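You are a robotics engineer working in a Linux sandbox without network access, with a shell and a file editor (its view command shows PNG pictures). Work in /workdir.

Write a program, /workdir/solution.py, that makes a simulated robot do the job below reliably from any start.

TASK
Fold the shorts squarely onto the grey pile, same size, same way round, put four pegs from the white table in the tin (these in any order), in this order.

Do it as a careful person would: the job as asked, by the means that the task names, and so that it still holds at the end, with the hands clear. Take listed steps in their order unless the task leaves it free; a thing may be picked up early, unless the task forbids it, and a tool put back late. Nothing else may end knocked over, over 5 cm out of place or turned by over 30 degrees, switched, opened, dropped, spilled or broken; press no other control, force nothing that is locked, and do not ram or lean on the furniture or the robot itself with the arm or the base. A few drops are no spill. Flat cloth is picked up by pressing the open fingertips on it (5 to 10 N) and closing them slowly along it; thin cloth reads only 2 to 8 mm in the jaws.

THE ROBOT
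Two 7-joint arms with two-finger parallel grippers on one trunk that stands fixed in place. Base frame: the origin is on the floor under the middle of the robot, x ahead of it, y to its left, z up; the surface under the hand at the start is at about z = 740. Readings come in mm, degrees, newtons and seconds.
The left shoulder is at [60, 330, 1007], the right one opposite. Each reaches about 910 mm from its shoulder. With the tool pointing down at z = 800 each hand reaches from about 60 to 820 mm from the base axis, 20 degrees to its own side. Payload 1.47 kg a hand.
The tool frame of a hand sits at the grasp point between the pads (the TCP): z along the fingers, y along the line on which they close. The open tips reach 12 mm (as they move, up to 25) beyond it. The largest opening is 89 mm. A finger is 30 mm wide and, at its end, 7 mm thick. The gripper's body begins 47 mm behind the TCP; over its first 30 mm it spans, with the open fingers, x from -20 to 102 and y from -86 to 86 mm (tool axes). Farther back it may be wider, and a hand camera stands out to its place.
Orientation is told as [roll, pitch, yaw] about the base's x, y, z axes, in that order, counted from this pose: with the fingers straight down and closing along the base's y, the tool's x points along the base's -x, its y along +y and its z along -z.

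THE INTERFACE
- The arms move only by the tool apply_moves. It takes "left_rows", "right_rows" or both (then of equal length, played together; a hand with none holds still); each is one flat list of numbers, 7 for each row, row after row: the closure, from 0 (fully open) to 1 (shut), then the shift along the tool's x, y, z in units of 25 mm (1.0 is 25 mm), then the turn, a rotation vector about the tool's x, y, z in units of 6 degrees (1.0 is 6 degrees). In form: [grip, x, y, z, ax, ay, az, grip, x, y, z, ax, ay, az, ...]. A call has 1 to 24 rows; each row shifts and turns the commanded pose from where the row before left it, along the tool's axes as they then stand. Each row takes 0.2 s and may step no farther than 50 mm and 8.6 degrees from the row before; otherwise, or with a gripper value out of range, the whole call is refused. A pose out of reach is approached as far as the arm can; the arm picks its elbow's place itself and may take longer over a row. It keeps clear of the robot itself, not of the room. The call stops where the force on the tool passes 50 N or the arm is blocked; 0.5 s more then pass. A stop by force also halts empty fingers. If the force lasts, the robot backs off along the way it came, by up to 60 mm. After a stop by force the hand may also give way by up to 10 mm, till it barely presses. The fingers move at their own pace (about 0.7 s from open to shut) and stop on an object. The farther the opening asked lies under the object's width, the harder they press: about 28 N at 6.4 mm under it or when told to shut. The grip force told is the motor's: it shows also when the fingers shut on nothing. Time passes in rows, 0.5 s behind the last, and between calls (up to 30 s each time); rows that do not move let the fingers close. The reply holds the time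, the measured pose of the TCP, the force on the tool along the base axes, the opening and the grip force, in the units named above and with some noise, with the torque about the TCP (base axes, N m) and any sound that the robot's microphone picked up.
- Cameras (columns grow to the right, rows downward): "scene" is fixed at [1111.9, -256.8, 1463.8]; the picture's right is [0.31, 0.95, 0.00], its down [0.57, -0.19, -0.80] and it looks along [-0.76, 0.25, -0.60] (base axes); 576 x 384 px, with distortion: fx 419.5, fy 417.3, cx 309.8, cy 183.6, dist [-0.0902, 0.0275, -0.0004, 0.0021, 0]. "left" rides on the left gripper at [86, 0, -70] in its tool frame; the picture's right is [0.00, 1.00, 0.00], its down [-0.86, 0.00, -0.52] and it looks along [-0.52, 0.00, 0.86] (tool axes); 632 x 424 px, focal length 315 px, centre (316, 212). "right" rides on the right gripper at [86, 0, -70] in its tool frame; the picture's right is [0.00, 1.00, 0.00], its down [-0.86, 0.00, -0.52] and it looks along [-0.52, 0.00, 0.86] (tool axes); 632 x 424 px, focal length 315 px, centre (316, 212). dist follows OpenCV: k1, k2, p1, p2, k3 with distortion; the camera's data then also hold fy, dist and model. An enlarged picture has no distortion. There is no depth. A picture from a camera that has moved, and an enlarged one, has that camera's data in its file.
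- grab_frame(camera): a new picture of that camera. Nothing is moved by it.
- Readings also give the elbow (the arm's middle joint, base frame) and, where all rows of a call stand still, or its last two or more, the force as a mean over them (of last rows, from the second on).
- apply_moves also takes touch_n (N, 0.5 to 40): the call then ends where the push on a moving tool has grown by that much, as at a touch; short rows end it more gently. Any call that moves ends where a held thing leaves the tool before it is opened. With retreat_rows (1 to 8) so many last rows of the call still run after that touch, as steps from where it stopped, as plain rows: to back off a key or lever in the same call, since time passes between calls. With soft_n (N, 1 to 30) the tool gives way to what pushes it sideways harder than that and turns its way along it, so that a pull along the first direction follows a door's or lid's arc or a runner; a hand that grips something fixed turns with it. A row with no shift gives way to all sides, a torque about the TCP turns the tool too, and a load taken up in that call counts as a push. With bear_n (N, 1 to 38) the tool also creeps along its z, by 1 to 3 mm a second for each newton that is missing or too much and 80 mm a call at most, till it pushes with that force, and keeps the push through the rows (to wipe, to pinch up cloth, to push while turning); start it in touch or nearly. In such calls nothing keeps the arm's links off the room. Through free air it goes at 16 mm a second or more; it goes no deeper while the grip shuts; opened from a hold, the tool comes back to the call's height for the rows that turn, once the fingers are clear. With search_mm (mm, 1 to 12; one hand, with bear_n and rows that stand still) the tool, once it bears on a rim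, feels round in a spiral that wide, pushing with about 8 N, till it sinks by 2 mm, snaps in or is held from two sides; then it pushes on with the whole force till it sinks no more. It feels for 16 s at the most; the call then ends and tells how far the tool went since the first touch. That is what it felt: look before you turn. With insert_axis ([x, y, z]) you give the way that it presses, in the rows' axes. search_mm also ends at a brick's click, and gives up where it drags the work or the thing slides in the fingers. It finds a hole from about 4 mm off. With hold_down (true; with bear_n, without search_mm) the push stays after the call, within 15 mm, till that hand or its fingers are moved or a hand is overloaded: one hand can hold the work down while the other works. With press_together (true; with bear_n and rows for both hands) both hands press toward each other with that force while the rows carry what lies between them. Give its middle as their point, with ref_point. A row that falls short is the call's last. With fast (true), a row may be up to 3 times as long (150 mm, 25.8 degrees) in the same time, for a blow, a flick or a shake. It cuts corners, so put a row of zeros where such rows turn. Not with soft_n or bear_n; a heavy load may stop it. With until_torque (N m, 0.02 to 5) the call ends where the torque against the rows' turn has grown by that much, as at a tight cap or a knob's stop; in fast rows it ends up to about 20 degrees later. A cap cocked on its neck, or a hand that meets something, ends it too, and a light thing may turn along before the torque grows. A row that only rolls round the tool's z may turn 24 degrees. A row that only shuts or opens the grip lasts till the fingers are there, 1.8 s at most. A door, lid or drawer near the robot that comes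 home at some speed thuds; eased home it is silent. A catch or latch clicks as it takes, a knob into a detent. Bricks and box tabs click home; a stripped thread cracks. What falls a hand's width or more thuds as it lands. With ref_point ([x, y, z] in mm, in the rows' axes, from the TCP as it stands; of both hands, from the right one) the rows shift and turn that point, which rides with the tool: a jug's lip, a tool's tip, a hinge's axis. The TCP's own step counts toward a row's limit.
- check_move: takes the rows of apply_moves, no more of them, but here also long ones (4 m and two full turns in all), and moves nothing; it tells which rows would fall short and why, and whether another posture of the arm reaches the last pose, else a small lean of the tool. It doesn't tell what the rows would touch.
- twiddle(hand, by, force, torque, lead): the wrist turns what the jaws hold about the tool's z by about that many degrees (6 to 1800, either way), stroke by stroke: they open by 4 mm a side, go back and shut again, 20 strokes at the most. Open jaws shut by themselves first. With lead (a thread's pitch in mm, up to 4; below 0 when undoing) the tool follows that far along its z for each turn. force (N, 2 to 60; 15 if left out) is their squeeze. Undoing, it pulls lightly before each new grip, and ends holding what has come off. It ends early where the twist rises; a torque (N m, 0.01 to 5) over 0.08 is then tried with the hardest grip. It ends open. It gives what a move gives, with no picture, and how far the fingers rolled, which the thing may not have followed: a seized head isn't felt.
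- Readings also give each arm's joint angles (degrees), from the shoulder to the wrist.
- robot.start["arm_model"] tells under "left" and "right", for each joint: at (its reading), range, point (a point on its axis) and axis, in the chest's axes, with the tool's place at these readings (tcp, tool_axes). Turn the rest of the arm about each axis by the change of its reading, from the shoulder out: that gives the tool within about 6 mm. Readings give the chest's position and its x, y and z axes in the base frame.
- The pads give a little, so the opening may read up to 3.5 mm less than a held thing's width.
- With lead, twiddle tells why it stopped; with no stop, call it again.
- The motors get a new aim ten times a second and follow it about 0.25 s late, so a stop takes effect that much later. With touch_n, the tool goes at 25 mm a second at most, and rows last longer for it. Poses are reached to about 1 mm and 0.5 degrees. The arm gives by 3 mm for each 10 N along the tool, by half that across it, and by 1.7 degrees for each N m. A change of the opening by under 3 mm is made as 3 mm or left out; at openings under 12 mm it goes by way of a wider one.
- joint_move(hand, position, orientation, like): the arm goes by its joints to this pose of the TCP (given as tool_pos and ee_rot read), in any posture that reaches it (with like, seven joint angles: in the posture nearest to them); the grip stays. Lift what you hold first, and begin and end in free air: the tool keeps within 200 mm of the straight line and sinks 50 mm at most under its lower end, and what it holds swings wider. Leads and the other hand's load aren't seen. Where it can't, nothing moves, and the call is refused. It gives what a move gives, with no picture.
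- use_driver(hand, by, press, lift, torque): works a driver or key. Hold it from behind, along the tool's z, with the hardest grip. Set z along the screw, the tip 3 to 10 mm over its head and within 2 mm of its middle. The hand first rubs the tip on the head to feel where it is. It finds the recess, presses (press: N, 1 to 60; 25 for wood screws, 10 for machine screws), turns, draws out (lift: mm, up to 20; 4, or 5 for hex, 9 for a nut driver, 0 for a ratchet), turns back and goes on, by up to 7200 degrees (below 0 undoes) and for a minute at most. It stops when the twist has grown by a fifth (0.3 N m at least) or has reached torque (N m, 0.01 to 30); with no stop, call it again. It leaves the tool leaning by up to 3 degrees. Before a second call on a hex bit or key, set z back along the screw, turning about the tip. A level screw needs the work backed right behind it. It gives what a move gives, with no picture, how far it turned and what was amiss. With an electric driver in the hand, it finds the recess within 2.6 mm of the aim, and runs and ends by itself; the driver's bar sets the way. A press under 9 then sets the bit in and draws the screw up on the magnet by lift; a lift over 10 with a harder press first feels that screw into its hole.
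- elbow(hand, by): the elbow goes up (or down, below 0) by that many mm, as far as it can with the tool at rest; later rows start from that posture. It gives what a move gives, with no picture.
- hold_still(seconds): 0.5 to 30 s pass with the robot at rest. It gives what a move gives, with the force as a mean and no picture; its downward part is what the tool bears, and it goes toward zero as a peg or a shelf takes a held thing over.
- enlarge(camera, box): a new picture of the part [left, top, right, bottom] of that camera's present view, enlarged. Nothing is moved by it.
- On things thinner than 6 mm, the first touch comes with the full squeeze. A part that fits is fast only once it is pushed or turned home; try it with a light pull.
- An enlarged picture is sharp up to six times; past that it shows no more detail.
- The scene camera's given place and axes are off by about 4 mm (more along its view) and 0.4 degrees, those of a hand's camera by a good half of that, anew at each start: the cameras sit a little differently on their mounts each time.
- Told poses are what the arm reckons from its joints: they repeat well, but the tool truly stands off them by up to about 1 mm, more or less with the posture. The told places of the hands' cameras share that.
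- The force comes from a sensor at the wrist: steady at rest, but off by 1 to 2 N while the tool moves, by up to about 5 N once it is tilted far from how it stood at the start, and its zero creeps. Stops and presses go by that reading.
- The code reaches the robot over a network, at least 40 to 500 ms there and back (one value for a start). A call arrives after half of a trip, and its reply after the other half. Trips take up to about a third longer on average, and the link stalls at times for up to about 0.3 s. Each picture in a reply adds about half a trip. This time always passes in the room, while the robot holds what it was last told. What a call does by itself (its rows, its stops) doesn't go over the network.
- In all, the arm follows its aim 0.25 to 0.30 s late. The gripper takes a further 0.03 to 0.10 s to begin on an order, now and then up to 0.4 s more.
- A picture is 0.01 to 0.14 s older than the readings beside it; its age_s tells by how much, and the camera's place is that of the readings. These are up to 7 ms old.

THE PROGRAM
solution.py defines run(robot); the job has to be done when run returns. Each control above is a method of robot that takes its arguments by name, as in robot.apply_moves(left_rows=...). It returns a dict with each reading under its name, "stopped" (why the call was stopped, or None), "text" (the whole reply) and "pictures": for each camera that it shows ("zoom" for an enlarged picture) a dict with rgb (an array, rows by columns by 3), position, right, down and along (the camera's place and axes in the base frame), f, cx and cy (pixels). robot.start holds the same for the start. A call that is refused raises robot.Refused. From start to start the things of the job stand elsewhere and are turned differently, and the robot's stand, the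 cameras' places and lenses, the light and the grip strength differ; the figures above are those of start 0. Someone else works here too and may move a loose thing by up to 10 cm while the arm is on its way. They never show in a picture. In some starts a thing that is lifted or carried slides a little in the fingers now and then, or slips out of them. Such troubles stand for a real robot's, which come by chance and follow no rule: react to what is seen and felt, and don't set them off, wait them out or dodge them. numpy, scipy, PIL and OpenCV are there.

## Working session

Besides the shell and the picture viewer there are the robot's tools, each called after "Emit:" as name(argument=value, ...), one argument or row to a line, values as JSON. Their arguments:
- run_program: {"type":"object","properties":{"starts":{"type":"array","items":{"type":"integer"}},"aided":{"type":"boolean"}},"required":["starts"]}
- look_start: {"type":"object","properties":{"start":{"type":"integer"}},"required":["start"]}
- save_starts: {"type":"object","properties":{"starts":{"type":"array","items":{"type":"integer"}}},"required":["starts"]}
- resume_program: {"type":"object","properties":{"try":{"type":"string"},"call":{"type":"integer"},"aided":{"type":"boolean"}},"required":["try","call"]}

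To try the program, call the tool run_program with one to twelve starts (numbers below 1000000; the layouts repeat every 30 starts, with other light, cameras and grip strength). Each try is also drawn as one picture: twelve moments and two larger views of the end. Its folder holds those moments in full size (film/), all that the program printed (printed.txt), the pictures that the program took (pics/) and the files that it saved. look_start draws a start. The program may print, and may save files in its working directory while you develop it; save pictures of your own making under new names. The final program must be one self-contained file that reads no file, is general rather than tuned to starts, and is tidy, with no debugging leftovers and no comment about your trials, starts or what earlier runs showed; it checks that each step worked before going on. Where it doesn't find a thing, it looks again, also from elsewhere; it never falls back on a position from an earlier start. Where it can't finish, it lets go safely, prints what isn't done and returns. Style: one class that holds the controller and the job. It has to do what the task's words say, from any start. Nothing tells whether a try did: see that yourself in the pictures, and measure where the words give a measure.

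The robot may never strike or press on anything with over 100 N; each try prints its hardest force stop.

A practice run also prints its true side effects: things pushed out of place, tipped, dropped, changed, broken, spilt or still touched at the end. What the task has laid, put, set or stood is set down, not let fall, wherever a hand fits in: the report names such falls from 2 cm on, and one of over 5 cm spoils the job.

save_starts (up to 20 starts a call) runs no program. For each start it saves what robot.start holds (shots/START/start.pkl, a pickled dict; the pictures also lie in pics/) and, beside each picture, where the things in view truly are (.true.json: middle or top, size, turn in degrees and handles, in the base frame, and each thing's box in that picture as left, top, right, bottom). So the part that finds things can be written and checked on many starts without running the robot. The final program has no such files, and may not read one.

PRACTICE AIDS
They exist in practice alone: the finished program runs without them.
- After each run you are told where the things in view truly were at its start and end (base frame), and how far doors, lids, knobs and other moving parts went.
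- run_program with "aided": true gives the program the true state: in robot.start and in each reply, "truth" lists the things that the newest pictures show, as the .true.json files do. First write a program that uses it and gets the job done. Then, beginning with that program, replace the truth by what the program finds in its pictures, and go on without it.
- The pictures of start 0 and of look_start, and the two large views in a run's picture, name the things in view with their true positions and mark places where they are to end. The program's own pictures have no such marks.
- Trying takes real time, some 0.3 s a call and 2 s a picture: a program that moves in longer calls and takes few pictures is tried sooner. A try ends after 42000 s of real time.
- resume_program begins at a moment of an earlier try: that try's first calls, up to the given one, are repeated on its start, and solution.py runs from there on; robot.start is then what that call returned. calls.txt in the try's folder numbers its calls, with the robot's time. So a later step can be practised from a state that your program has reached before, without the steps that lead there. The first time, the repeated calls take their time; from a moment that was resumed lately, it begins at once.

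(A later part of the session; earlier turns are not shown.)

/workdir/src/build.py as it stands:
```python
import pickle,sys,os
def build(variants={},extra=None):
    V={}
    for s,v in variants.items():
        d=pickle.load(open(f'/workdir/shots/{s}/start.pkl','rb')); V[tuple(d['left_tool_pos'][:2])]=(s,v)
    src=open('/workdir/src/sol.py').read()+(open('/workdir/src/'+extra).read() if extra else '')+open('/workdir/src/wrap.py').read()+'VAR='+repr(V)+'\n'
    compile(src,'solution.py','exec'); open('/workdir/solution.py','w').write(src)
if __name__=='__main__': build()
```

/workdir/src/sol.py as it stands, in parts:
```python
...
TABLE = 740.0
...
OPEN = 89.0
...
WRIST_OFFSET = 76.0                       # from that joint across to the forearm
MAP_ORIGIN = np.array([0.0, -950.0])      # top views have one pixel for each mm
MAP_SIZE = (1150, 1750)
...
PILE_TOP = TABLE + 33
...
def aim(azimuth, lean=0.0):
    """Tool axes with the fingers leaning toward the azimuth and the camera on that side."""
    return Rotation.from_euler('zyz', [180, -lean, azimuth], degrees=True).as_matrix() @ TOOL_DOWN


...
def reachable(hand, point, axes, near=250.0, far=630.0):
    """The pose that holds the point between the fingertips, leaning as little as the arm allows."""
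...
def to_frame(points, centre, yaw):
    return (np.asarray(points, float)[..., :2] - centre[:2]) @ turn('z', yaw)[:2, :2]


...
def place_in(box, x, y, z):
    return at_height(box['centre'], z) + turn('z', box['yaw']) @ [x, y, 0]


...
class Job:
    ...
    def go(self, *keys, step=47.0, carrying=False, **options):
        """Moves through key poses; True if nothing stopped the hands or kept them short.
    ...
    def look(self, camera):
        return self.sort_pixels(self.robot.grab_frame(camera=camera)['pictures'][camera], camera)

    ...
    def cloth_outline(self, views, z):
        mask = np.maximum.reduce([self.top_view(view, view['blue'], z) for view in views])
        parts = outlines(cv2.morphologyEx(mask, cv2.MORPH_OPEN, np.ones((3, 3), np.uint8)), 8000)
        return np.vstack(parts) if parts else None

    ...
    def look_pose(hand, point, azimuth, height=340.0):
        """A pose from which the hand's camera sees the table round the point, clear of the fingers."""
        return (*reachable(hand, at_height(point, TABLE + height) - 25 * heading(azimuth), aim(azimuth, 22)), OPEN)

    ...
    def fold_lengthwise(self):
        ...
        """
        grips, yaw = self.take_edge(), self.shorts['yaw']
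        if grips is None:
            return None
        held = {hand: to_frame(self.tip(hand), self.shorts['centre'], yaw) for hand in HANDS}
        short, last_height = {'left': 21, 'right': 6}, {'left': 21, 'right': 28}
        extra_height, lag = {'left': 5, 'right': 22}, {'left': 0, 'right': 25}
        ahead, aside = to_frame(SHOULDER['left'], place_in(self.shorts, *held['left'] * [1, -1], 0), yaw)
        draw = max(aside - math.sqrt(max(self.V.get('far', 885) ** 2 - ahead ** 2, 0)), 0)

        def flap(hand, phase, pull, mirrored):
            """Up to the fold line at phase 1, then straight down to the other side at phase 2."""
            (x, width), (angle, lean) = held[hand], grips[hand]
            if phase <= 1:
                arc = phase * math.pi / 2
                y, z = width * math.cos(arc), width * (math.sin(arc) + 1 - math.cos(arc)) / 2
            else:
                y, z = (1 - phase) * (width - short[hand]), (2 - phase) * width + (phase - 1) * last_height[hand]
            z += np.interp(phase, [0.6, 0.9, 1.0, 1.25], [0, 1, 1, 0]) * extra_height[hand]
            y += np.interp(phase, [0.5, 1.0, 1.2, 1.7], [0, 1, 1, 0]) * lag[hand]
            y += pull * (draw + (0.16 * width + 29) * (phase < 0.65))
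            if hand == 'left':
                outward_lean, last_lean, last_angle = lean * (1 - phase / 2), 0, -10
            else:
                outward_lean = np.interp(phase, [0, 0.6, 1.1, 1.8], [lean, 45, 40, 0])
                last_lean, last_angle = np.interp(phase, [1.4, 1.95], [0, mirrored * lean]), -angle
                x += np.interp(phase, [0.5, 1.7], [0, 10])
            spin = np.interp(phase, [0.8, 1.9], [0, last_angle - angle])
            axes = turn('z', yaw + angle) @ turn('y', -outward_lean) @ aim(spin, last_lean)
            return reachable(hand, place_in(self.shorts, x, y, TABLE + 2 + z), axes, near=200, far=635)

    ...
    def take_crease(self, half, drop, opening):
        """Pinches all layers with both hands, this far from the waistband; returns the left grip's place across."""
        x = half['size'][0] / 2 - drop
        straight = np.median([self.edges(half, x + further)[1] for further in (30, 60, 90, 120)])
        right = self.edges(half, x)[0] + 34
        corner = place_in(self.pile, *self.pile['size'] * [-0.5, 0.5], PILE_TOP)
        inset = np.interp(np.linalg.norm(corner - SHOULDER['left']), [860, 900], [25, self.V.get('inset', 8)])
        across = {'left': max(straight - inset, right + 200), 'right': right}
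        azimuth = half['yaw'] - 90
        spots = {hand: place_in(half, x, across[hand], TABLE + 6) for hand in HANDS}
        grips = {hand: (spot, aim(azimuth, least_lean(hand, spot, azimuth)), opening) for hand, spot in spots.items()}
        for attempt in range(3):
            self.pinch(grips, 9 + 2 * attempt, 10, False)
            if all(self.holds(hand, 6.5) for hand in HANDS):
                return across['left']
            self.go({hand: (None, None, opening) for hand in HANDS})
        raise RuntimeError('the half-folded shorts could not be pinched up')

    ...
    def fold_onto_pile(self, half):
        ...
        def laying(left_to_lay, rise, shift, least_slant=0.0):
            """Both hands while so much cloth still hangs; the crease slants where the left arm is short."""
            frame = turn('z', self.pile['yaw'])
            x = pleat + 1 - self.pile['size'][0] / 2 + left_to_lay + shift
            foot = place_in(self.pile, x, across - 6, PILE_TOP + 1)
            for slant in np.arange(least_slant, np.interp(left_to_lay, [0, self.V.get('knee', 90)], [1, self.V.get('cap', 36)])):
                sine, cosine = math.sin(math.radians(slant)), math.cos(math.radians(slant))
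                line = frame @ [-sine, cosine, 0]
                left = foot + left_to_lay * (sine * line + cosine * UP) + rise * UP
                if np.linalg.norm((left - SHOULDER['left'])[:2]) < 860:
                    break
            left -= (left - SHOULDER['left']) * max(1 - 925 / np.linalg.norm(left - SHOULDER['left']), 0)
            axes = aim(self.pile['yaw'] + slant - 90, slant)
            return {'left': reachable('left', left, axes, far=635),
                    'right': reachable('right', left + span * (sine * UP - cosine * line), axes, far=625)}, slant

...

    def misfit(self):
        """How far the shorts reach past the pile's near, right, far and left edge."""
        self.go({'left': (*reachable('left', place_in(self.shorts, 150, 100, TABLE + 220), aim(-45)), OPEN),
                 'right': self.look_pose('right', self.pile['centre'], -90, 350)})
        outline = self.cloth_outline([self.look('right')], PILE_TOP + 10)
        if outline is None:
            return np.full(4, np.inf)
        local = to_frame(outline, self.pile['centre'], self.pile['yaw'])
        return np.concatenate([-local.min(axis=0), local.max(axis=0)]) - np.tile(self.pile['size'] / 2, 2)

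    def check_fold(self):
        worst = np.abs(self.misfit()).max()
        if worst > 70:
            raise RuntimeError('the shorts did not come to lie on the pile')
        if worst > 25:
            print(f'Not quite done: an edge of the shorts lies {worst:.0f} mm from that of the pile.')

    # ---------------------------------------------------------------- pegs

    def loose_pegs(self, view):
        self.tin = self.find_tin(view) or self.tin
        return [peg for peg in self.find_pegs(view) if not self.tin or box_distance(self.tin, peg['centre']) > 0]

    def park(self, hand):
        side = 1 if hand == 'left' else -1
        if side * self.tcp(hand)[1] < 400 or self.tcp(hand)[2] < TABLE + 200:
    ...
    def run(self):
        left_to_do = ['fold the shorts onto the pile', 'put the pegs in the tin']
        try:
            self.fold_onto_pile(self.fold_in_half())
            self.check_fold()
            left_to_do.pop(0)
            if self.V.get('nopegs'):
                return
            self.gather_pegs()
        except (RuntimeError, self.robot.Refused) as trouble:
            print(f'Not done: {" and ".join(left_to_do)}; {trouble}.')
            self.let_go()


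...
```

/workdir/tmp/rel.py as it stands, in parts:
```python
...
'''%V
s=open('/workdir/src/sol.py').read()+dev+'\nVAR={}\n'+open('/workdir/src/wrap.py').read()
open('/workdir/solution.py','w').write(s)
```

View /workdir/tmp/a.png

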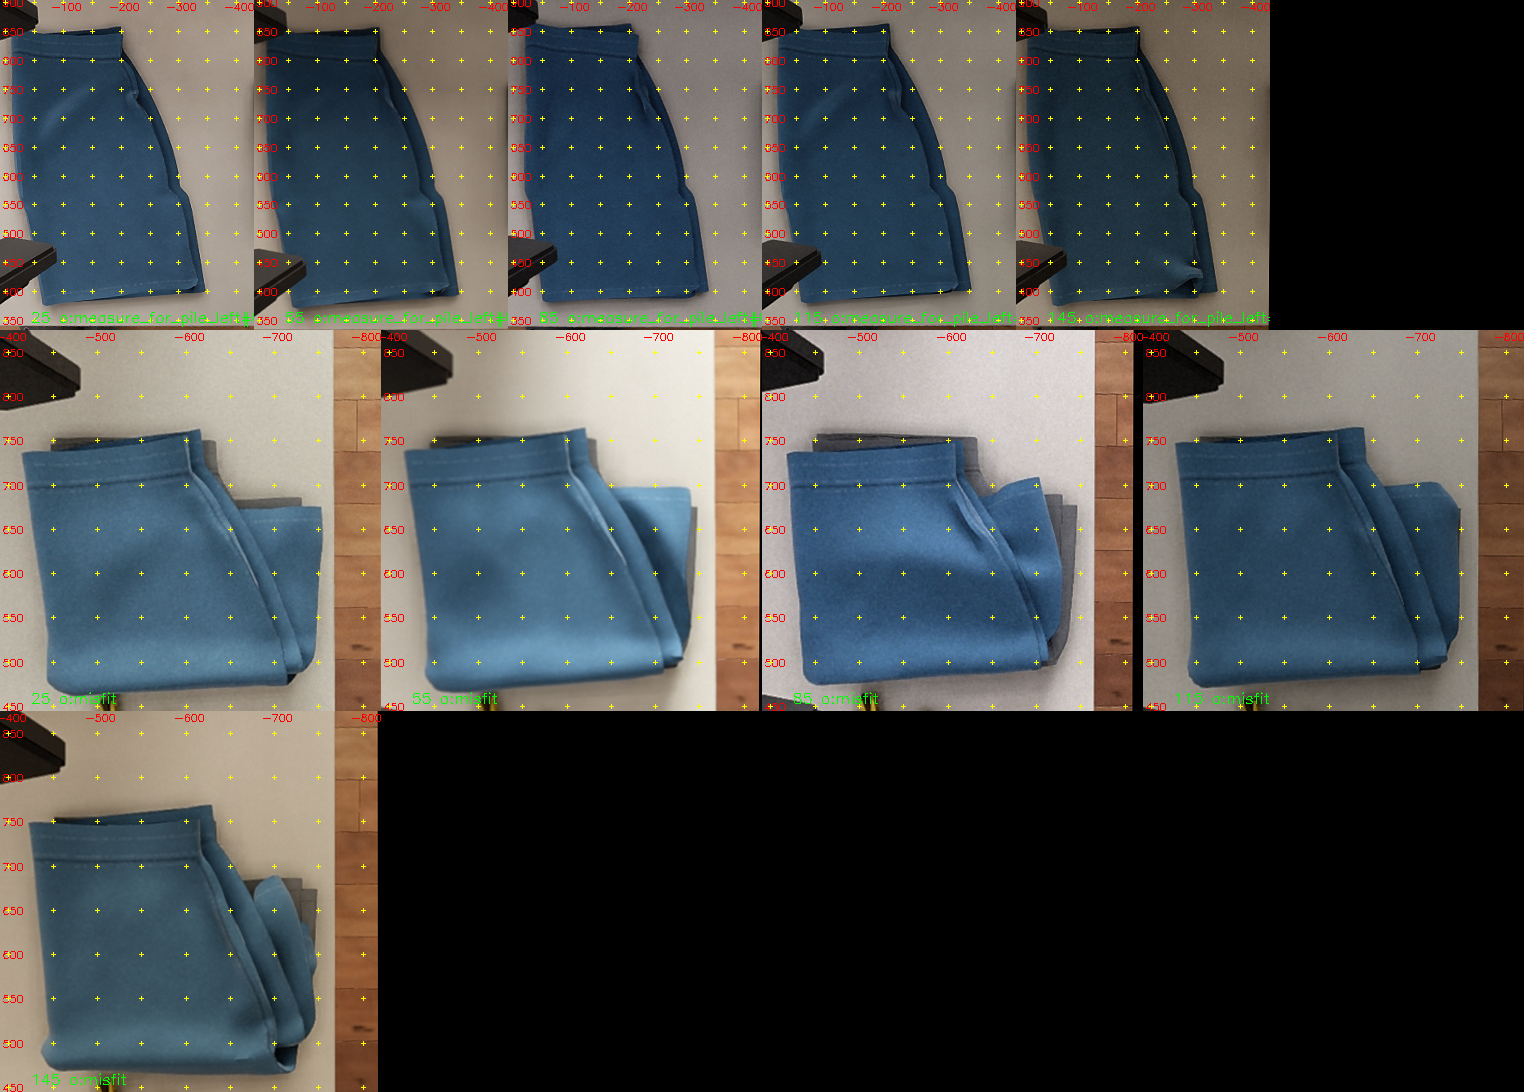

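```bash
cd /workdir; cp src/sol.py src/sol_v7.py; python - <<'EOF'
s=open('src/sol.py').read()
def rep(a,b,n=1):
    global s
    assert s.count(a)==n,(a,s.count(a))
    s=s.replace(a,b)
rep("self.V.get('far', 885)","885")
rep("(0.16 * width + 29) * (phase < 0.65)","0.3 * width * (phase < 0.65)")
rep("self.V.get('inset', 8)","2")
rep("self.V.get('knee', 90)","90")
rep("self.V.get('cap', 36)","36")
rep('''            if self.V.get('nopegs'):
                return
''','')
rep("max(1 - 925 /","max(1 - FULL_REACH /")
rep('''MAP_ORIGIN =''','''FULL_REACH = 925.0                        # from the shoulder to the fingertips
MAP_ORIGIN =''')
i=s.index("    def misfit(self):"); j=s.index("    # ---------------------------------------------------------------- pegs")
s=s[:i]+'''    def misfit(self):
        """How far the shorts reach past the pile's near, right, far and left edge; infinite if they aren't seen."""
        for height in (350, 420):
            self.go({'left': (*reachable('left', place_in(self.shorts, 150, 100, TABLE + 220), aim(-45)), OPEN),
                     'right': self.look_pose('right', self.pile['centre'], -90, height)})
            outline = self.cloth_outline([self.look('right')], PILE_TOP + 10)
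            if outline is not None:
                local = to_frame(outline, self.pile['centre'], self.pile['yaw'])
                return np.concatenate([-local.min(axis=0), local.max(axis=0)]) - np.tile(self.pile['size'] / 2, 2)
        return np.full(4, np.inf)

    def check_fold(self):
        worst = np.abs(self.misfit()).max()
        if worst > 70:
            raise RuntimeError('the shorts did not come to lie on the pile')
        if worst > 25:
            print(f'Not done neatly: an edge of the shorts lies {worst:.0f} mm from that of the pile.')

'''+s[j:]
open('src/sol.py','w').write(s)
EOF
grep -n "self.V" src/sol.py; awk 'length>120' src/sol.py; python -m pyflakes src/sol.py 2>&1 | head; wc -l src/sol.py; sed -n '/first fold: left half/,/--- pegs/p' src/sol.py
```

```text
python3.13: No module named pyflakes
923 src/sol.py
    # ---------------------------------------------------------------- first fold: left half onto right half

    def corner_grip(self, opening):
        """The right hand's grip on the left corner of the hem that keeps its wrist clear of the left arm."""
        yaw = self.shorts['yaw']
        joints = [SHOULDER['left'] - 267 * UP, SHOULDER['left'], np.array(self.state['left_elbow'], float),
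                  self.tcp('left') - WRIST_BEHIND * self.axes('left')[:, 2]]
        left_arm = np.vstack([np.linspace(a, b, 20) for a, b in zip(joints, joints[1:])])
        choices = []
        for angle in range(45, 96, 10):
            inset = [np.interp(angle, [45, 75], [6, 0]), np.interp(angle, [45, 75], [-6, -22]), 0]
            middle = at_height(self.shorts['hem'][0], TABLE + 3) + turn('z', yaw) @ inset
            middle -= (opening / 2 - 10) * heading(yaw + angle + 90)
            for lean in range(least_lean('right', middle, yaw + angle), 62, 4):
                tcp, axes = tip_pose(middle + 20 * UP, aim(yaw + angle, lean))
                room = np.linalg.norm(left_arm - (tcp - WRIST_BEHIND * axes[:, 2]), axis=1).min()
                choices.append((min(room, 190) - 0.3 * angle - 0.1 * lean - 2 * max(lean - 40, 0), angle, lean, middle))
        return max(choices, key=lambda choice: choice[0])[1:]

    def side_grip(self, opening):
        """The left hand's grip on the left edge, a little short of the waistband."""
        x, angle = self.shorts['length'] - 85, -20
        middle = place_in(self.shorts, x, self.edges(self.shorts, x)[1], TABLE + 3)
        middle -= (opening / 2 - 10) * heading(self.shorts['yaw'] + angle + 90)
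        return angle, least_lean('left', middle, self.shorts['yaw'] + angle), middle

    def take_edge(self):
        """Pinches up the left edge with both hands; returns each hand's turn against the shorts and its lean."""
        yaw, opening = self.shorts['yaw'], {'left': 43.0, 'right': 33.0}
        grips = {'left': self.side_grip(opening['left'])}
        angle, lean, middle = grips['left']
        self.travel('left', *tip_pose(middle + 85 * UP, aim(yaw + angle, lean)), elbow_out=45)
        grips['right'] = angle, lean, middle = self.corner_grip(opening['right'])
        self.travel('right', *tip_pose(middle + [30, -170, 70], aim(yaw + angle, max(lean, 25))), elbow_out=55)
        self.go({'right': (*tip_pose(middle + [15, -90, 40], aim(yaw + angle, max(lean, 25))), opening['right'])})
        for attempt in range(4):
            places = {hand: (middle - 3 * attempt * heading(yaw + angle + 90), aim(yaw + angle, lean),
                             opening[hand] + 6 * attempt)
                      for hand, (angle, lean, middle) in grips.items() if not self.holds(hand)}
            if attempt:
                self.go({hand: (None, None, 24.0) for hand in places})
            self.pinch(places, 7 + attempt, 8, True)
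            if all(map(self.holds, HANDS)):
                return {hand: grip[:2] for hand, grip in grips.items()}
        return None

    def fold_lengthwise(self):
        """Lays the left half on the right half and returns the middle of the result, or None if the cloth is lost.

        Where the left arm would be too short for the way down, the lifted shorts are first drawn toward it.
        """
        grips, yaw = self.take_edge(), self.shorts['yaw']
        if grips is None:
            return None
        held = {hand: to_frame(self.tip(hand), self.shorts['centre'], yaw) for hand in HANDS}
        short, last_height = {'left': 21, 'right': 6}, {'left': 21, 'right': 28}
        extra_height, lag = {'left': 5, 'right': 22}, {'left': 0, 'right': 25}
        ahead, aside = to_frame(SHOULDER['left'], place_in(self.shorts, *held['left'] * [1, -1], 0), yaw)
        draw = max(aside - math.sqrt(max(885 ** 2 - ahead ** 2, 0)), 0)

        def flap(hand, phase, pull, mirrored):
            """Up to the fold line at phase 1, then straight down to the other side at phase 2."""
            (x, width), (angle, lean) = held[hand], grips[hand]
            if phase <= 1:
                arc = phase * math.pi / 2
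                y, z = width * math.cos(arc), width * (math.sin(arc) + 1 - math.cos(arc)) / 2
            else:
                y, z = (1 - phase) * (width - short[hand]), (2 - phase) * width + (phase - 1) * last_height[hand]
            z += np.interp(phase, [0.6, 0.9, 1.0, 1.25], [0, 1, 1, 0]) * extra_height[hand]
            y += np.interp(phase, [0.5, 1.0, 1.2, 1.7], [0, 1, 1, 0]) * lag[hand]
            y += pull * (draw + 0.3 * width * (phase < 0.65))
            if hand == 'left':
                outward_lean, last_lean, last_angle = lean * (1 - phase / 2), 0, -10
            else:
                outward_lean = np.interp(phase, [0, 0.6, 1.1, 1.8], [lean, 45, 40, 0])
                last_lean, last_angle = np.interp(phase, [1.4, 1.95], [0, mirrored * lean]), -angle
                x += np.interp(phase, [0.5, 1.7], [0, 10])
            spin = np.interp(phase, [0.8, 1.9], [0, last_angle - angle])
            axes = turn('z', yaw + angle) @ turn('y', -outward_lean) @ aim(spin, last_lean)
            return reachable(hand, place_in(self.shorts, x, y, TABLE + 2 + z), axes, near=200, far=635)

        phases = [*np.linspace(0, 2, 27), 2]
        steps = [(phase, phase > 0.65) for phase in phases]
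        if draw:
            steps[9:9] = [(phases[8], pull) for pull in np.linspace(0.1, 1, 10)]
        path, upright = ([{hand: flap(hand, *step, mirrored) for hand in HANDS} for step in steps]
                         for mirrored in (1, 0))
        if not self.go(*path[1:], carrying=True):
            reached = np.argmin([np.linalg.norm(key['left'][0] - self.tcp('left')) for key in path])
            if steps[reached][0] < 1.45:
                self.go(*path[reached::-1])
                return None
            self.go(*upright[reached:])
        away = {'left': heading(yaw - 90), 'right': heading(yaw - 135)}
        self.go({hand: (None, None, 24.0) for hand in HANDS},
                *[{hand: self.shifted(hand, far * away[hand] + rise * UP) for hand in HANDS}
                  for far, rise in ((12, 0), (32, 6), (32, 60))], step=20)
        return place_in(self.shorts, 240, draw - 150, 0)

    def fold_in_half(self):
        """Folds the shorts leg on leg, checks the result and returns the box round it."""
        for _ in range(3):
            self.survey()
            self.free_shorts()
            middle = self.fold_lengthwise()
            if middle is None:
                self.let_go()
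                continue
            half = self.measure_for_pile(middle)
            if np.all(np.abs(half['size'] - HALF_SIZE) < 60):
                return half
        raise RuntimeError('the shorts could not be folded leg on leg')

    # ---------------------------------------------------------------- second fold: across, onto the pile

    def measure_for_pile(self, middle):
        """Finds the half-folded shorts and the pile to their right; returns the shorts' box."""
        spots = {'left': middle, 'right': place_in(self.shorts, 270, -470, 0)}
        for height in (340, 380, 420):
            for hand in ('right', 'left'):
                self.travel(hand, *self.look_pose(hand, spots[hand], -90, height)[:2], elbow_out=20)
            self.go({hand: (None, None, OPEN) for hand in HANDS})
            views = [self.look(hand) for hand in HANDS]
            outline = self.cloth_outline(views, TABLE + 10)
            self.pile = self.find_pile(views[1], spots['right'], self.shorts['yaw'], 130) or self.pile
            if outline is not None and self.pile:
                return box_around(outline, (self.shorts['yaw'] + square_yaw(outline, self.shorts['yaw'])) / 2)
            rough = self.find_pile(self.look('scene'), spots['right'], self.shorts['yaw'], 300)
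            spots['right'] = rough['centre'] if rough else spots['right'] + [40, -30, 0]
        raise RuntimeError('the grey pile was not found')

    def take_crease(self, half, drop, opening):
        """Pinches all layers with both hands, this far from the waistband; returns the left grip's place across."""
        x = half['size'][0] / 2 - drop
        straight = np.median([self.edges(half, x + further)[1] for further in (30, 60, 90, 120)])
        right = self.edges(half, x)[0] + 34
        corner = place_in(self.pile, *self.pile['size'] * [-0.5, 0.5], PILE_TOP)
        inset = np.interp(np.linalg.norm(corner - SHOULDER['left']), [860, 900], [25, 2])
        across = {'left': max(straight - inset, right + 200), 'right': right}
        azimuth = half['yaw'] - 90
        spots = {hand: place_in(half, x, across[hand], TABLE + 6) for hand in HANDS}
        grips = {hand: (spot, aim(azimuth, least_lean(hand, spot, azimuth)), opening) for hand, spot in spots.items()}
        for attempt in range(3):
            self.pinch(grips, 9 + 2 * attempt, 10, False)
            if all(self.holds(hand, 6.5) for hand in HANDS):
                return across['left']
            self.go({hand: (None, None, opening) for hand in HANDS})
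        raise RuntimeError('the half-folded shorts could not be pinched up')

    def follow_pile(self):
        """Notes if the pile has moved; from its right, where the camera now is, its side makes it seem nearer."""
        seen = self.find_pile(self.look('right'), self.pile['centre'], self.pile['yaw'], 110)
        if seen:
            seen['centre'] = place_in(seen, -2, 6, 0)[:2]
            if np.linalg.norm(seen['centre'] - self.pile['centre']) > 9 or abs(seen['yaw'] - self.pile['yaw']) > 2.5:
                self.pile = seen

    def fold_onto_pile(self, half):
        """Lifts the shorts by their crease, so that both ends hang down, and lays them on the pile waistband up."""
        opening = 78.0
        drop, pleat = self.pile['size'][0] - 4, opening / 2 - 5
        hang = drop - pleat
        across = self.take_crease(half, drop, opening)
        tips = {hand: self.tip(hand) for hand in HANDS}
        span = np.linalg.norm(tips['left'] - tips['right']) + 4
        clear = 40 * heading(half['yaw'] + 90)
        lifts = [{hand: reachable(hand, tips[hand] + clear + rise * UP, aim(half['yaw'] - 90)) for hand in HANDS}
                 for rise in (25, hang + 75)]
        if not self.go(*lifts, step=30, carrying=True):
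            raise RuntimeError('the shorts slipped from the fingers')

        def laying(left_to_lay, rise, shift, least_slant=0.0):
            """Both hands while so much cloth still hangs; the crease slants where the left arm is short."""
            frame = turn('z', self.pile['yaw'])
            x = pleat + 1 - self.pile['size'][0] / 2 + left_to_lay + shift
            foot = place_in(self.pile, x, across - 6, PILE_TOP + 1)
            for slant in np.arange(least_slant, np.interp(left_to_lay, [0, 90], [1, 36])):
                sine, cosine = math.sin(math.radians(slant)), math.cos(math.radians(slant))
                line = frame @ [-sine, cosine, 0]
                left = foot + left_to_lay * (sine * line + cosine * UP) + rise * UP
                if np.linalg.norm((left - SHOULDER['left'])[:2]) < 860:
                    break
            left -= (left - SHOULDER['left']) * max(1 - FULL_REACH / np.linalg.norm(left - SHOULDER['left']), 0)
            axes = aim(self.pile['yaw'] + slant - 90, slant)
            return {'left': reachable('left', left, axes, far=635),
                    'right': reachable('right', left + span * (sine * UP - cosine * line), axes, far=625)}, slant

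        self.go({**laying(hang, 35, -110)[0], 'rows': 12}, carrying=True)
        self.follow_pile()
        lead = -10
        over, slant = laying(hang, 30, lead)
        keys = [laying(rest, np.interp(rest, [0, 40, hang], [22, 5, 0]), lead * rest / hang,
                       slant * (rest / hang) ** 1.5)[0] for rest in np.linspace(hang, 0, 15)]
        if not (self.go({**over, 'rows': 6}, {'rows': 4}, carrying=True) and self.go(*keys, carrying=True)):
            raise RuntimeError('laying the shorts on the pile was interrupted')
        self.release_crease()

    def release_crease(self):
        """Lets go, drawing the fingers out backward, and pats down what the pinch has left standing."""
        back, axes = -heading(self.pile['yaw']), aim(self.pile['yaw'] - 90)
        tips = {hand: self.tip(hand) for hand in HANDS}

        def above(far, height):
            return {hand: (*reachable(hand, at_height(tip + far * back, PILE_TOP + height), axes, 190, 640), 10.0)
                    for hand, tip in tips.items()}

        self.go({**{hand: (self.tcp(hand) + 8 * back, None, 32.0) for hand in HANDS}, 'rows': 2},
                *[{hand: self.shifted(hand, far * back + rise * UP) for hand in HANDS}
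                  for far, rise in ((15, 12), (45, 35), (45, 80))], step=20)
        for far, height in ((10, 16), (25, 10)):
            self.go(above(far, 70), above(far, height + 15), step=25)
            self.go(above(far, height), step=5, touch_n=8)
            self.go(above(far, 70), step=15)

    def misfit(self):
        """How far the shorts reach past the pile's near, right, far and left edge; infinite if they aren't seen."""
        for height in (350, 420):
            self.go({'left': (*reachable('left', place_in(self.shorts, 150, 100, TABLE + 220), aim(-45)), OPEN),
                     'right': self.look_pose('right', self.pile['centre'], -90, height)})
            outline = self.cloth_outline([self.look('right')], PILE_TOP + 10)
            if outline is not None:
                local = to_frame(outline, self.pile['centre'], self.pile['yaw'])
                return np.concatenate([-local.min(axis=0), local.max(axis=0)]) - np.tile(self.pile['size'] / 2, 2)
        return np.full(4, np.inf)

    def check_fold(self):
        worst = np.abs(self.misfit()).max()
        if worst > 70:
            raise RuntimeError('the shorts did not come to lie on the pile')
        if worst > 25:
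            print(f'Not done neatly: an edge of the shorts lies {worst:.0f} mm from that of the pile.')

    # ---------------------------------------------------------------- pegs
```

```bash
cd /workdir; ls runs/026_start25 runs/026_start25/pics runs/026_start25/film | head -70; cat runs/026_start25/printed.txt; python src/build.py; python src/fake.py 25 7 22 | tail -5; cp src/sol.py solution.py; python - <<'EOF'
import random
r=random.Random(20251229)
L=list(range(30)); r.shuffle(L)
S=[30*r.randrange(40,33000)+k for k in L]
print(S[:10],S[10:20],S[20:],L,sep='\n')
EOF
```

```text
runs/026_start25:
calls.txt
film
film.png
follow_pile_right_45.pkl
locate_tin_left_6.pkl
log.txt
measure_for_pile_left_37.pkl
measure_for_pile_right_38.pkl
misfit_right_56.pkl
pics
printed.txt
solution.py
survey_left_22.pkl
survey_left_3.pkl
survey_right_23.pkl
survey_right_4.pkl

runs/026_start25/film:
00_0s.png
01_12s.png
02_27s.png
03_33s.png
04_48s.png
05_61s.png
06_75s.png
07_89s.png
08_104s.png
09_111s.png
10_126s.png
11_137s.png

runs/026_start25/pics:
000_left.json
000_left.png
000_right.json
000_right.png
000_scene.json
000_scene.png
005_left.json
005_left.png
006_right.json
006_right.png
008_left.json
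008_left.png
029_left.json
029_left.png
030_right.json
030_right.png
050_left.json
050_left.png
051_right.json
051_right.png
061_right.json
061_right.png
075_right.json
075_right.png
== 25 [ 375. -130.] t=255 in tin 4
== 7 [325.  20.] t=250 in tin 4
== 22 [325. 170.] t=214 in tin 4
[954190, 873013, 727625, 123750, 250773, 378802, 691776, 931032, 834467, 699188]
[254306, 232109, 290578, 15978, 625414, 974534, 119067, 748481, 182047, 649059]
[142610, 178013, 841575, 828061, 5301, 867122, 962689, 723655, 200176, 594084]
[10, 13, 5, 0, 3, 22, 6, 12, 17, 8, 26, 29, 28, 18, 4, 14, 27, 11, 7, 9, 20, 23, 15, 1, 21, 2, 19, 25, 16, 24]
```

Emit:
run_program(
  starts=[954190,873013,727625,123750,250773,378802,691776,931032,834467,699188],
)

```text
start 954190: the program ran to its end; ended at 251 s after 136 calls; force stops 0; side effects: none; picture: runs/027_start954190/film.png
truly, at the start (base frame, mm): blue shorts middle [513.0, 70.0, 742.0], its own corners (two of the hem, then the upper outer ends) [[275.0, 388.0, 745.0], [275.0, -247.0, 745.0], [755.0, -128.0, 746.0], [754.0, 265.0, 750.0]], the middle of its top edge [755.0, 70.0, 742.0], 100% lying open; peg middle [316.0, -458.0, 748.0], turned 126.0 degrees; peg tin top [510.0, 427.0, 744.0], turned -90.0 degrees; peg middle [262.0, -359.0, 748.0], turned -106.0 degrees; peg middle [351.0, 464.0, 748.0], turned -90.0 degrees; peg middle [681.0, 422.0, 748.0], turned 162.0 degrees; tin middle [510.0, 427.0, 763.0], turned -90.0 degrees; folded grey shorts middle [595.0, -395.0, 764.0], turned -86.0 degrees; folded grey shorts middle [600.0, -389.0, 748.0], turned -88.0 degrees
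truly, at the end (base frame, mm): blue shorts middle [579.0, -379.0, 783.0], its own corners (two of the hem, then the upper outer ends) [[600.0, -509.0, 773.0], [684.0, -530.0, 764.0], [731.0, -433.0, 775.0], [727.0, -424.0, 798.0]], the middle of its top edge [718.0, -238.0, 782.0], 31% lying open; peg middle [528.0, 453.0, 768.0], turned -90.0 degrees; peg tin top [510.0, 454.0, 744.0], turned -90.0 degrees; peg middle [512.0, 474.0, 752.0], turned -180.0 degrees; peg middle [510.0, 436.0, 752.0], turned 180.0 degrees; peg middle [491.0, 461.0, 768.0], turned 89.0 degrees; tin middle [510.0, 454.0, 762.0], turned -90.0 degrees; folded grey shorts middle [595.0, -395.0, 764.0], turned -86.0 degrees; folded grey shorts middle [600.0, -389.0, 748.0], turned -88.0 degrees

start 873013: the program ran to its end; ended at 330 s after 175 calls; force stops 0; side effects: none; picture: runs/027_start873013/film.png
truly, at the start (base frame, mm): blue shorts middle [513.0, -30.0, 742.0], its own corners (two of the hem, then the upper outer ends) [[275.0, 288.0, 744.0], [275.0, -348.0, 745.0], [755.0, -229.0, 746.0], [754.0, 165.0, 750.0]], the middle of its top edge [755.0, -30.0, 742.0], 100% lying open; peg middle [272.0, 363.0, 748.0], turned 27.0 degrees; peg tin top [510.0, 327.0, 744.0], turned -90.0 degrees; peg middle [308.0, -391.0, 748.0], turned 180.0 degrees; peg middle [360.0, 322.0, 748.0], turned -20.0 degrees; peg middle [262.0, -527.0, 748.0], turned -62.0 degrees; tin middle [510.0, 327.0, 763.0], turned -90.0 degrees; folded grey shorts middle [529.0, -502.0, 764.0], turned -91.0 degrees; folded grey shorts middle [535.0, -496.0, 748.0], turned -93.0 degrees
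truly, at the end (base frame, mm): blue shorts middle [521.0, -483.0, 781.0], its own corners (two of the hem, then the upper outer ends) [[569.0, -644.0, 773.0], [602.0, -659.0, 761.0], [676.0, -555.0, 773.0], [673.0, -524.0, 794.0]], the middle of its top edge [677.0, -356.0, 774.0], 33% lying open; peg middle [509.0, 341.0, 752.0], turned 0.0 degrees; peg tin top [507.0, 358.0, 744.0], turned -90.0 degrees; peg middle [488.0, 356.0, 768.0], turned -90.0 degrees; peg middle [511.0, 379.0, 752.0], turned 0.0 degrees; peg middle [526.0, 358.0, 768.0], turned 90.0 degrees; tin middle [507.0, 358.0, 762.0], turned -90.0 degrees; folded grey shorts middle [529.0, -502.0, 764.0], turned -91.0 degrees; folded grey shorts middle [535.0, -496.0, 748.0], turned -93.0 degrees

start 727625: the program ran to its end; ended at 248 s after 136 calls; force stops 0; side effects: none; picture: runs/027_start727625/film.png
truly, at the start (base frame, mm): blue shorts middle [463.0, 70.0, 742.0], its own corners (two of the hem, then the upper outer ends) [[225.0, 388.0, 744.0], [225.0, -248.0, 745.0], [705.0, -129.0, 746.0], [704.0, 265.0, 750.0]], the middle of its top edge [705.0, 70.0, 742.0], 100% lying open; peg middle [271.0, -276.0, 748.0], turned -14.0 degrees; peg tin top [460.0, 427.0, 744.0], turned -90.0 degrees; peg middle [268.0, -333.0, 748.0], turned -174.0 degrees; peg middle [605.0, 376.0, 748.0], turned 102.0 degrees; peg middle [322.0, 466.0, 748.0], turned -90.0 degrees; tin middle [460.0, 427.0, 763.0], turned -90.0 degrees; folded grey shorts middle [473.0, -397.0, 765.0], turned -89.0 degrees; folded grey shorts middle [478.0, -391.0, 749.0], turned -92.0 degrees
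truly, at the end (base frame, mm): blue shorts middle [458.0, -375.0, 782.0], its own corners (two of the hem, then the upper outer ends) [[492.0, -527.0, 774.0], [526.0, -558.0, 773.0], [614.0, -440.0, 778.0], [602.0, -420.0, 801.0]], the middle of its top edge [603.0, -242.0, 776.0], 32% lying open; peg middle [461.0, 473.0, 752.0], turned 180.0 degrees; peg tin top [462.0, 455.0, 744.0], turned -90.0 degrees; peg middle [462.0, 435.0, 752.0], turned -180.0 degrees; peg middle [443.0, 457.0, 768.0], turned 89.0 degrees; peg middle [482.0, 457.0, 768.0], turned -90.0 degrees; tin middle [462.0, 455.0, 762.0], turned -90.0 degrees; folded grey shorts middle [481.0, -393.0, 764.0], turned -93.0 degrees; folded grey shorts middle [487.0, -387.0, 748.0], turned -96.0 degrees
truly, parts that move: kitchen scale tare button slides from 0 (shut) to 2 (open) mm: -0 at the start, -0 to -0 on the way, -0 at the end

start 123750: the program ran to its end; ended at 253 s after 145 calls; force stops 0; side effects: none; picture: runs/027_start123750/film.png
truly, at the start (base frame, mm): blue shorts middle [563.0, 20.0, 742.0], its own corners (two of the hem, then the upper outer ends) [[325.0, 338.0, 745.0], [325.0, -297.0, 745.0], [805.0, -178.0, 746.0], [804.0, 215.0, 750.0]], the middle of its top edge [805.0, 20.0, 742.0], 100% lying open; peg middle [298.0, -219.0, 748.0], turned -94.0 degrees; peg tin top [560.0, 377.0, 744.0], turned -90.0 degrees; peg middle [404.0, 363.0, 748.0], turned 18.0 degrees; peg middle [357.0, -441.0, 748.0], turned -148.0 degrees; peg middle [393.0, 434.0, 748.0], turned -116.0 degrees; tin middle [560.0, 377.0, 763.0], turned -90.0 degrees
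truly, at the end (base frame, mm): blue shorts middle [622.0, -423.0, 782.0], its own corners (two of the hem, then the upper outer ends) [[665.0, -573.0, 773.0], [714.0, -593.0, 755.0], [779.0, -486.0, 772.0], [769.0, -463.0, 794.0]], the middle of its top edge [766.0, -287.0, 778.0], 32% lying open; peg middle [584.0, 406.0, 768.0], turned -90.0 degrees; peg tin top [564.0, 405.0, 744.0], turned -90.0 degrees; peg middle [565.0, 424.0, 752.0], turned 0.0 degrees; peg middle [563.0, 386.0, 752.0], turned -180.0 degrees; peg middle [546.0, 407.0, 768.0], turned 90.0 degrees; tin middle [564.0, 405.0, 762.0], turned -90.0 degrees; folded grey shorts middle [631.0, -443.0, 764.0], turned -88.0 degrees; folded grey shorts middle [637.0, -437.0, 748.0], turned -91.0 degrees
truly, parts that move: kitchen scale tare button slides from 0 (shut) to 2 (open) mm: -0 at the start, -0 to -0 on the way, -0 at the end

start 250773: the program ran to its end; ended at 228 s after 118 calls; force stops 0; side effects: none; picture: runs/027_start250773/film.png
truly, at the start (base frame, mm): blue shorts middle [513.0, 120.0, 742.0], its own corners (two of the hem, then the upper outer ends) [[275.0, 438.0, 745.0], [275.0, -197.0, 746.0], [755.0, -79.0, 746.0], [754.0, 315.0, 750.0]], the middle of its top edge [755.0, 120.0, 742.0], 100% lying open; peg middle [318.0, -242.0, 748.0], turned 10.0 degrees; peg tin top [678.0, 527.0, 744.0], turned 179.0 degrees; peg middle [273.0, -476.0, 748.0], turned 142.0 degrees; peg middle [398.0, 469.0, 748.0], turned -155.0 degrees; peg middle [281.0, 513.0, 748.0], turned -78.0 degrees; folded grey shorts middle [516.0, -345.0, 765.0], turned -89.0 degrees; folded grey shorts middle [522.0, -339.0, 749.0], turned -91.0 degrees; tin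 middle [678.0, 527.0, 762.0], turned 179.0 degrees
truly, at the end (base frame, mm): blue shorts middle [528.0, -311.0, 782.0], its own corners (two of the hem, then the upper outer ends) [[538.0, -438.0, 773.0], [598.0, -486.0, 741.0], [671.0, -389.0, 762.0], [668.0, -360.0, 802.0]], the middle of its top edge [685.0, -195.0, 773.0], 33% lying open; peg middle [697.0, 528.0, 768.0], turned -90.0 degrees; peg tin top [678.0, 527.0, 744.0], turned 179.0 degrees; peg middle [677.0, 544.0, 752.0], turned 180.0 degrees; peg middle [676.0, 506.0, 752.0], turned 180.0 degrees; peg middle [660.0, 530.0, 768.0], turned 90.0 degrees; tin middle [678.0, 527.0, 762.0], turned 179.0 degrees; folded grey shorts middle [528.0, -334.0, 764.0], turned -95.0 degrees; folded grey shorts middle [534.0, -329.0, 748.0], turned -98.0 degrees
truly, parts that move: kitchen scale tare button slides from 0 (shut) to 2 (open) mm: -0 at the start, -0 to -0 on the way, -0 at the end

start 378802: the program ran to its end; ended at 230 s after 124 calls; force stops 0; side effects: none; picture: runs/027_start378802/film.png
truly, at the start (base frame, mm): blue shorts middle [563.0, 170.0, 742.0], its own corners (two of the hem, then the upper outer ends) [[325.0, 488.0, 745.0], [325.0, -148.0, 745.0], [805.0, -29.0, 746.0], [804.0, 365.0, 750.0]], the middle of its top edge [805.0, 170.0, 742.0], 100% lying open; peg middle [386.0, 533.0, 748.0], turned -57.0 degrees; peg tin top [560.0, 527.0, 744.0], turned -90.0 degrees; peg middle [350.0, -189.0, 748.0], turned -11.0 degrees; peg middle [325.0, 580.0, 748.0], turned 84.0 degrees; peg middle [391.0, -308.0, 748.0], turned 152.0 degrees; tin middle [560.0, 527.0, 763.0], turned -90.0 degrees
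truly, at the end (base frame, mm): blue shorts middle [599.0, -288.0, 782.0], its own corners (two of the hem, then the upper outer ends) [[642.0, -419.0, 773.0], [692.0, -455.0, 781.0], [760.0, -316.0, 776.0], [733.0, -329.0, 807.0]], the middle of its top edge [730.0, -139.0, 795.0], 30% lying open; peg middle [559.0, 577.0, 752.0], turned 0.0 degrees; peg tin top [559.0, 558.0, 744.0], turned -90.0 degrees; peg middle [561.0, 539.0, 752.0], turned 0.0 degrees; peg middle [540.0, 556.0, 768.0], turned 90.0 degrees; peg middle [577.0, 558.0, 768.0], turned -91.0 degrees; tin middle [559.0, 558.0, 762.0], turned -90.0 degrees; folded grey shorts middle [618.0, -296.0, 764.0], turned -87.0 degrees; folded grey shorts middle [624.0, -289.0, 748.0], turned -90.0 degrees

start 691776: the program ran to its end; ended at 235 s after 136 calls; force stops 0; side effects: none; picture: runs/027_start691776/film.png
truly, at the start (base frame, mm): blue shorts middle [513.0, 120.0, 742.0], its own corners (two of the hem, then the upper outer ends) [[275.0, 438.0, 744.0], [275.0, -198.0, 745.0], [755.0, -79.0, 745.0], [754.0, 316.0, 750.0]], the middle of its top edge [755.0, 120.0, 742.0], 100% lying open; peg middle [286.0, 515.0, 748.0], turned 53.0 degrees; peg tin top [510.0, 477.0, 744.0], turned -90.0 degrees; peg middle [386.0, 476.0, 748.0], turned -88.0 degrees; peg middle [319.0, -448.0, 748.0], turned 110.0 degrees; peg middle [321.0, -218.0, 748.0], turned -15.0 degrees; tin middle [510.0, 477.0, 763.0], turned -90.0 degrees; folded grey shorts middle [532.0, -345.0, 765.0], turned -88.0 degrees; folded grey shorts middle [537.0, -339.0, 748.0], turned -91.0 degrees
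truly, at the end (base frame, mm): blue shorts middle [519.0, -330.0, 781.0], its own corners (two of the hem, then the upper outer ends) [[559.0, -488.0, 773.0], [605.0, -509.0, 775.0], [672.0, -380.0, 767.0], [675.0, -359.0, 795.0]], the middle of its top edge [662.0, -189.0, 772.0], 33% lying open; peg middle [531.0, 507.0, 768.0], turned -90.0 degrees; peg tin top [511.0, 507.0, 744.0], turned -90.0 degrees; peg middle [513.0, 526.0, 752.0], turned 0.0 degrees; peg middle [512.0, 488.0, 752.0], turned -180.0 degrees; peg middle [492.0, 506.0, 768.0], turned 90.0 degrees; tin middle [511.0, 507.0, 762.0], turned -90.0 degrees; folded grey shorts middle [532.0, -345.0, 764.0], turned -88.0 degrees; folded grey shorts middle [537.0, -339.0, 748.0], turned -91.0 degrees

start 931032: the program ran to its end; ended at 232 s after 117 calls; force stops 0; side effects: none; picture: runs/027_start931032/film.png
truly, at the start (base frame, mm): blue shorts middle [563.0, 120.0, 742.0], its own corners (two of the hem, then the upper outer ends) [[325.0, 438.0, 745.0], [325.0, -198.0, 745.0], [805.0, -78.0, 746.0], [804.0, 315.0, 750.0]], the middle of its top edge [805.0, 120.0, 742.0], 100% lying open; peg middle [356.0, -237.0, 748.0], turned -13.0 degrees; peg tin top [560.0, 510.0, 744.0], turned 0.0 degrees; peg middle [360.0, -399.0, 748.0], turned -51.0 degrees; peg middle [681.0, 443.0, 748.0], turned -59.0 degrees; peg middle [420.0, 507.0, 748.0], turned 115.0 degrees; tin middle [560.0, 510.0, 762.0], turned 0.0 degrees; folded grey shorts middle [571.0, -351.0, 764.0], turned -87.0 degrees; folded grey shorts middle [576.0, -345.0, 748.0], turned -90.0 degrees
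truly, at the end (base frame, mm): blue shorts middle [547.0, -344.0, 782.0], its own corners (two of the hem, then the upper outer ends) [[612.0, -486.0, 773.0], [660.0, -501.0, 757.0], [693.0, -395.0, 775.0], [684.0, -388.0, 807.0]], the middle of its top edge [676.0, -203.0, 788.0], 31% lying open; peg middle [578.0, 511.0, 768.0], turned 90.0 degrees; peg tin top [560.0, 510.0, 744.0], turned 0.0 degrees; peg middle [561.0, 531.0, 752.0], turned 0.0 degrees; peg middle [562.0, 495.0, 752.0], turned 0.0 degrees; peg middle [539.0, 512.0, 768.0], turned 90.0 degrees; tin middle [560.0, 510.0, 762.0], turned 0.0 degrees; folded grey shorts middle [571.0, -351.0, 764.0], turned -87.0 degrees; folded grey shorts middle [576.0, -345.0, 748.0], turned -90.0 degrees

start 834467: the program ran to its end; ended at 273 s after 138 calls; force stops 0; side effects: none; picture: runs/027_start834467/film.png
truly, at the start (base frame, mm): blue shorts middle [563.0, -30.0, 742.0], its own corners (two of the hem, then the upper outer ends) [[325.0, 288.0, 744.0], [325.0, -348.0, 744.0], [805.0, -229.0, 745.0], [804.0, 166.0, 750.0]], the middle of its top edge [805.0, -30.0, 742.0], 100% lying open; peg middle [429.0, 335.0, 748.0], turned -72.0 degrees; peg tin top [549.0, 361.0, 744.0], turned -5.0 degrees; peg middle [346.0, 341.0, 748.0], turned -142.0 degrees; peg middle [344.0, -419.0, 748.0], turned -31.0 degrees; peg middle [354.0, -552.0, 748.0], turned 116.0 degrees; tin middle [549.0, 361.0, 762.0], turned -5.0 degrees; folded grey shorts middle [574.0, -502.0, 764.0], turned -89.0 degrees; folded grey shorts middle [579.0, -495.0, 748.0], turned -92.0 degrees
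truly, at the end (base frame, mm): blue shorts middle [562.0, -477.0, 782.0], its own corners (two of the hem, then the upper outer ends) [[620.0, -628.0, 773.0], [661.0, -635.0, 769.0], [714.0, -537.0, 775.0], [711.0, -526.0, 792.0]], the middle of its top edge [707.0, -340.0, 783.0], 31% lying open; peg middle [530.0, 365.0, 768.0], turned 85.0 degrees; peg tin top [549.0, 361.0, 744.0], turned -5.0 degrees; peg middle [568.0, 362.0, 768.0], turned -95.0 degrees; peg middle [550.0, 381.0, 752.0], turned 175.0 degrees; peg middle [550.0, 344.0, 752.0], turned -5.0 degrees; tin middle [549.0, 361.0, 762.0], turned -5.0 degrees; folded grey shorts middle [574.0, -502.0, 764.0], turned -89.0 degrees; folded grey shorts middle [579.0, -495.0, 748.0], turned -92.0 degrees

start 699188: the program ran to its end; ended at 265 s after 150 calls; force stops 0; side effects: none; picture: runs/027_start699188/film.png
truly, at the start (base frame, mm): blue shorts middle [513.0, 70.0, 742.0], its own corners (two of the hem, then the upper outer ends) [[275.0, 388.0, 745.0], [275.0, -248.0, 745.0], [755.0, -129.0, 746.0], [754.0, 265.0, 750.0]], the middle of its top edge [755.0, 70.0, 742.0], 100% lying open; peg middle [324.0, -290.0, 748.0], turned -34.0 degrees; peg tin top [510.0, 427.0, 744.0], turned -90.0 degrees; peg middle [410.0, 436.0, 748.0], turned -74.0 degrees; peg middle [310.0, -358.0, 748.0], turned 179.0 degrees; peg middle [254.0, 323.0, 748.0], turned 78.0 degrees; tin middle [510.0, 427.0, 763.0], turned -90.0 degrees; folded grey shorts middle [529.0, -407.0, 764.0], turned -90.0 degrees; folded grey shorts middle [534.0, -400.0, 748.0], turned -92.0 degrees
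truly, at the end (base frame, mm): blue shorts middle [514.0, -389.0, 781.0], its own corners (two of the hem, then the upper outer ends) [[560.0, -543.0, 775.0], [612.0, -552.0, 763.0], [668.0, -458.0, 775.0], [661.0, -433.0, 801.0]], the middle of its top edge [665.0, -259.0, 775.0], 32% lying open; peg middle [489.0, 460.0, 768.0], turned 90.0 degrees; peg tin top [508.0, 458.0, 744.0], turned -90.0 degrees; peg middle [526.0, 458.0, 768.0], turned -90.0 degrees; peg middle [507.0, 479.0, 752.0], turned -180.0 degrees; peg middle [509.0, 440.0, 752.0], turned 0.0 degrees; tin middle [508.0, 458.0, 762.0], turned -90.0 degrees; folded grey shorts middle [529.0, -407.0, 764.0], turned -90.0 degrees; folded grey shorts middle [534.0, -400.0, 748.0], turned -92.0 degrees
```

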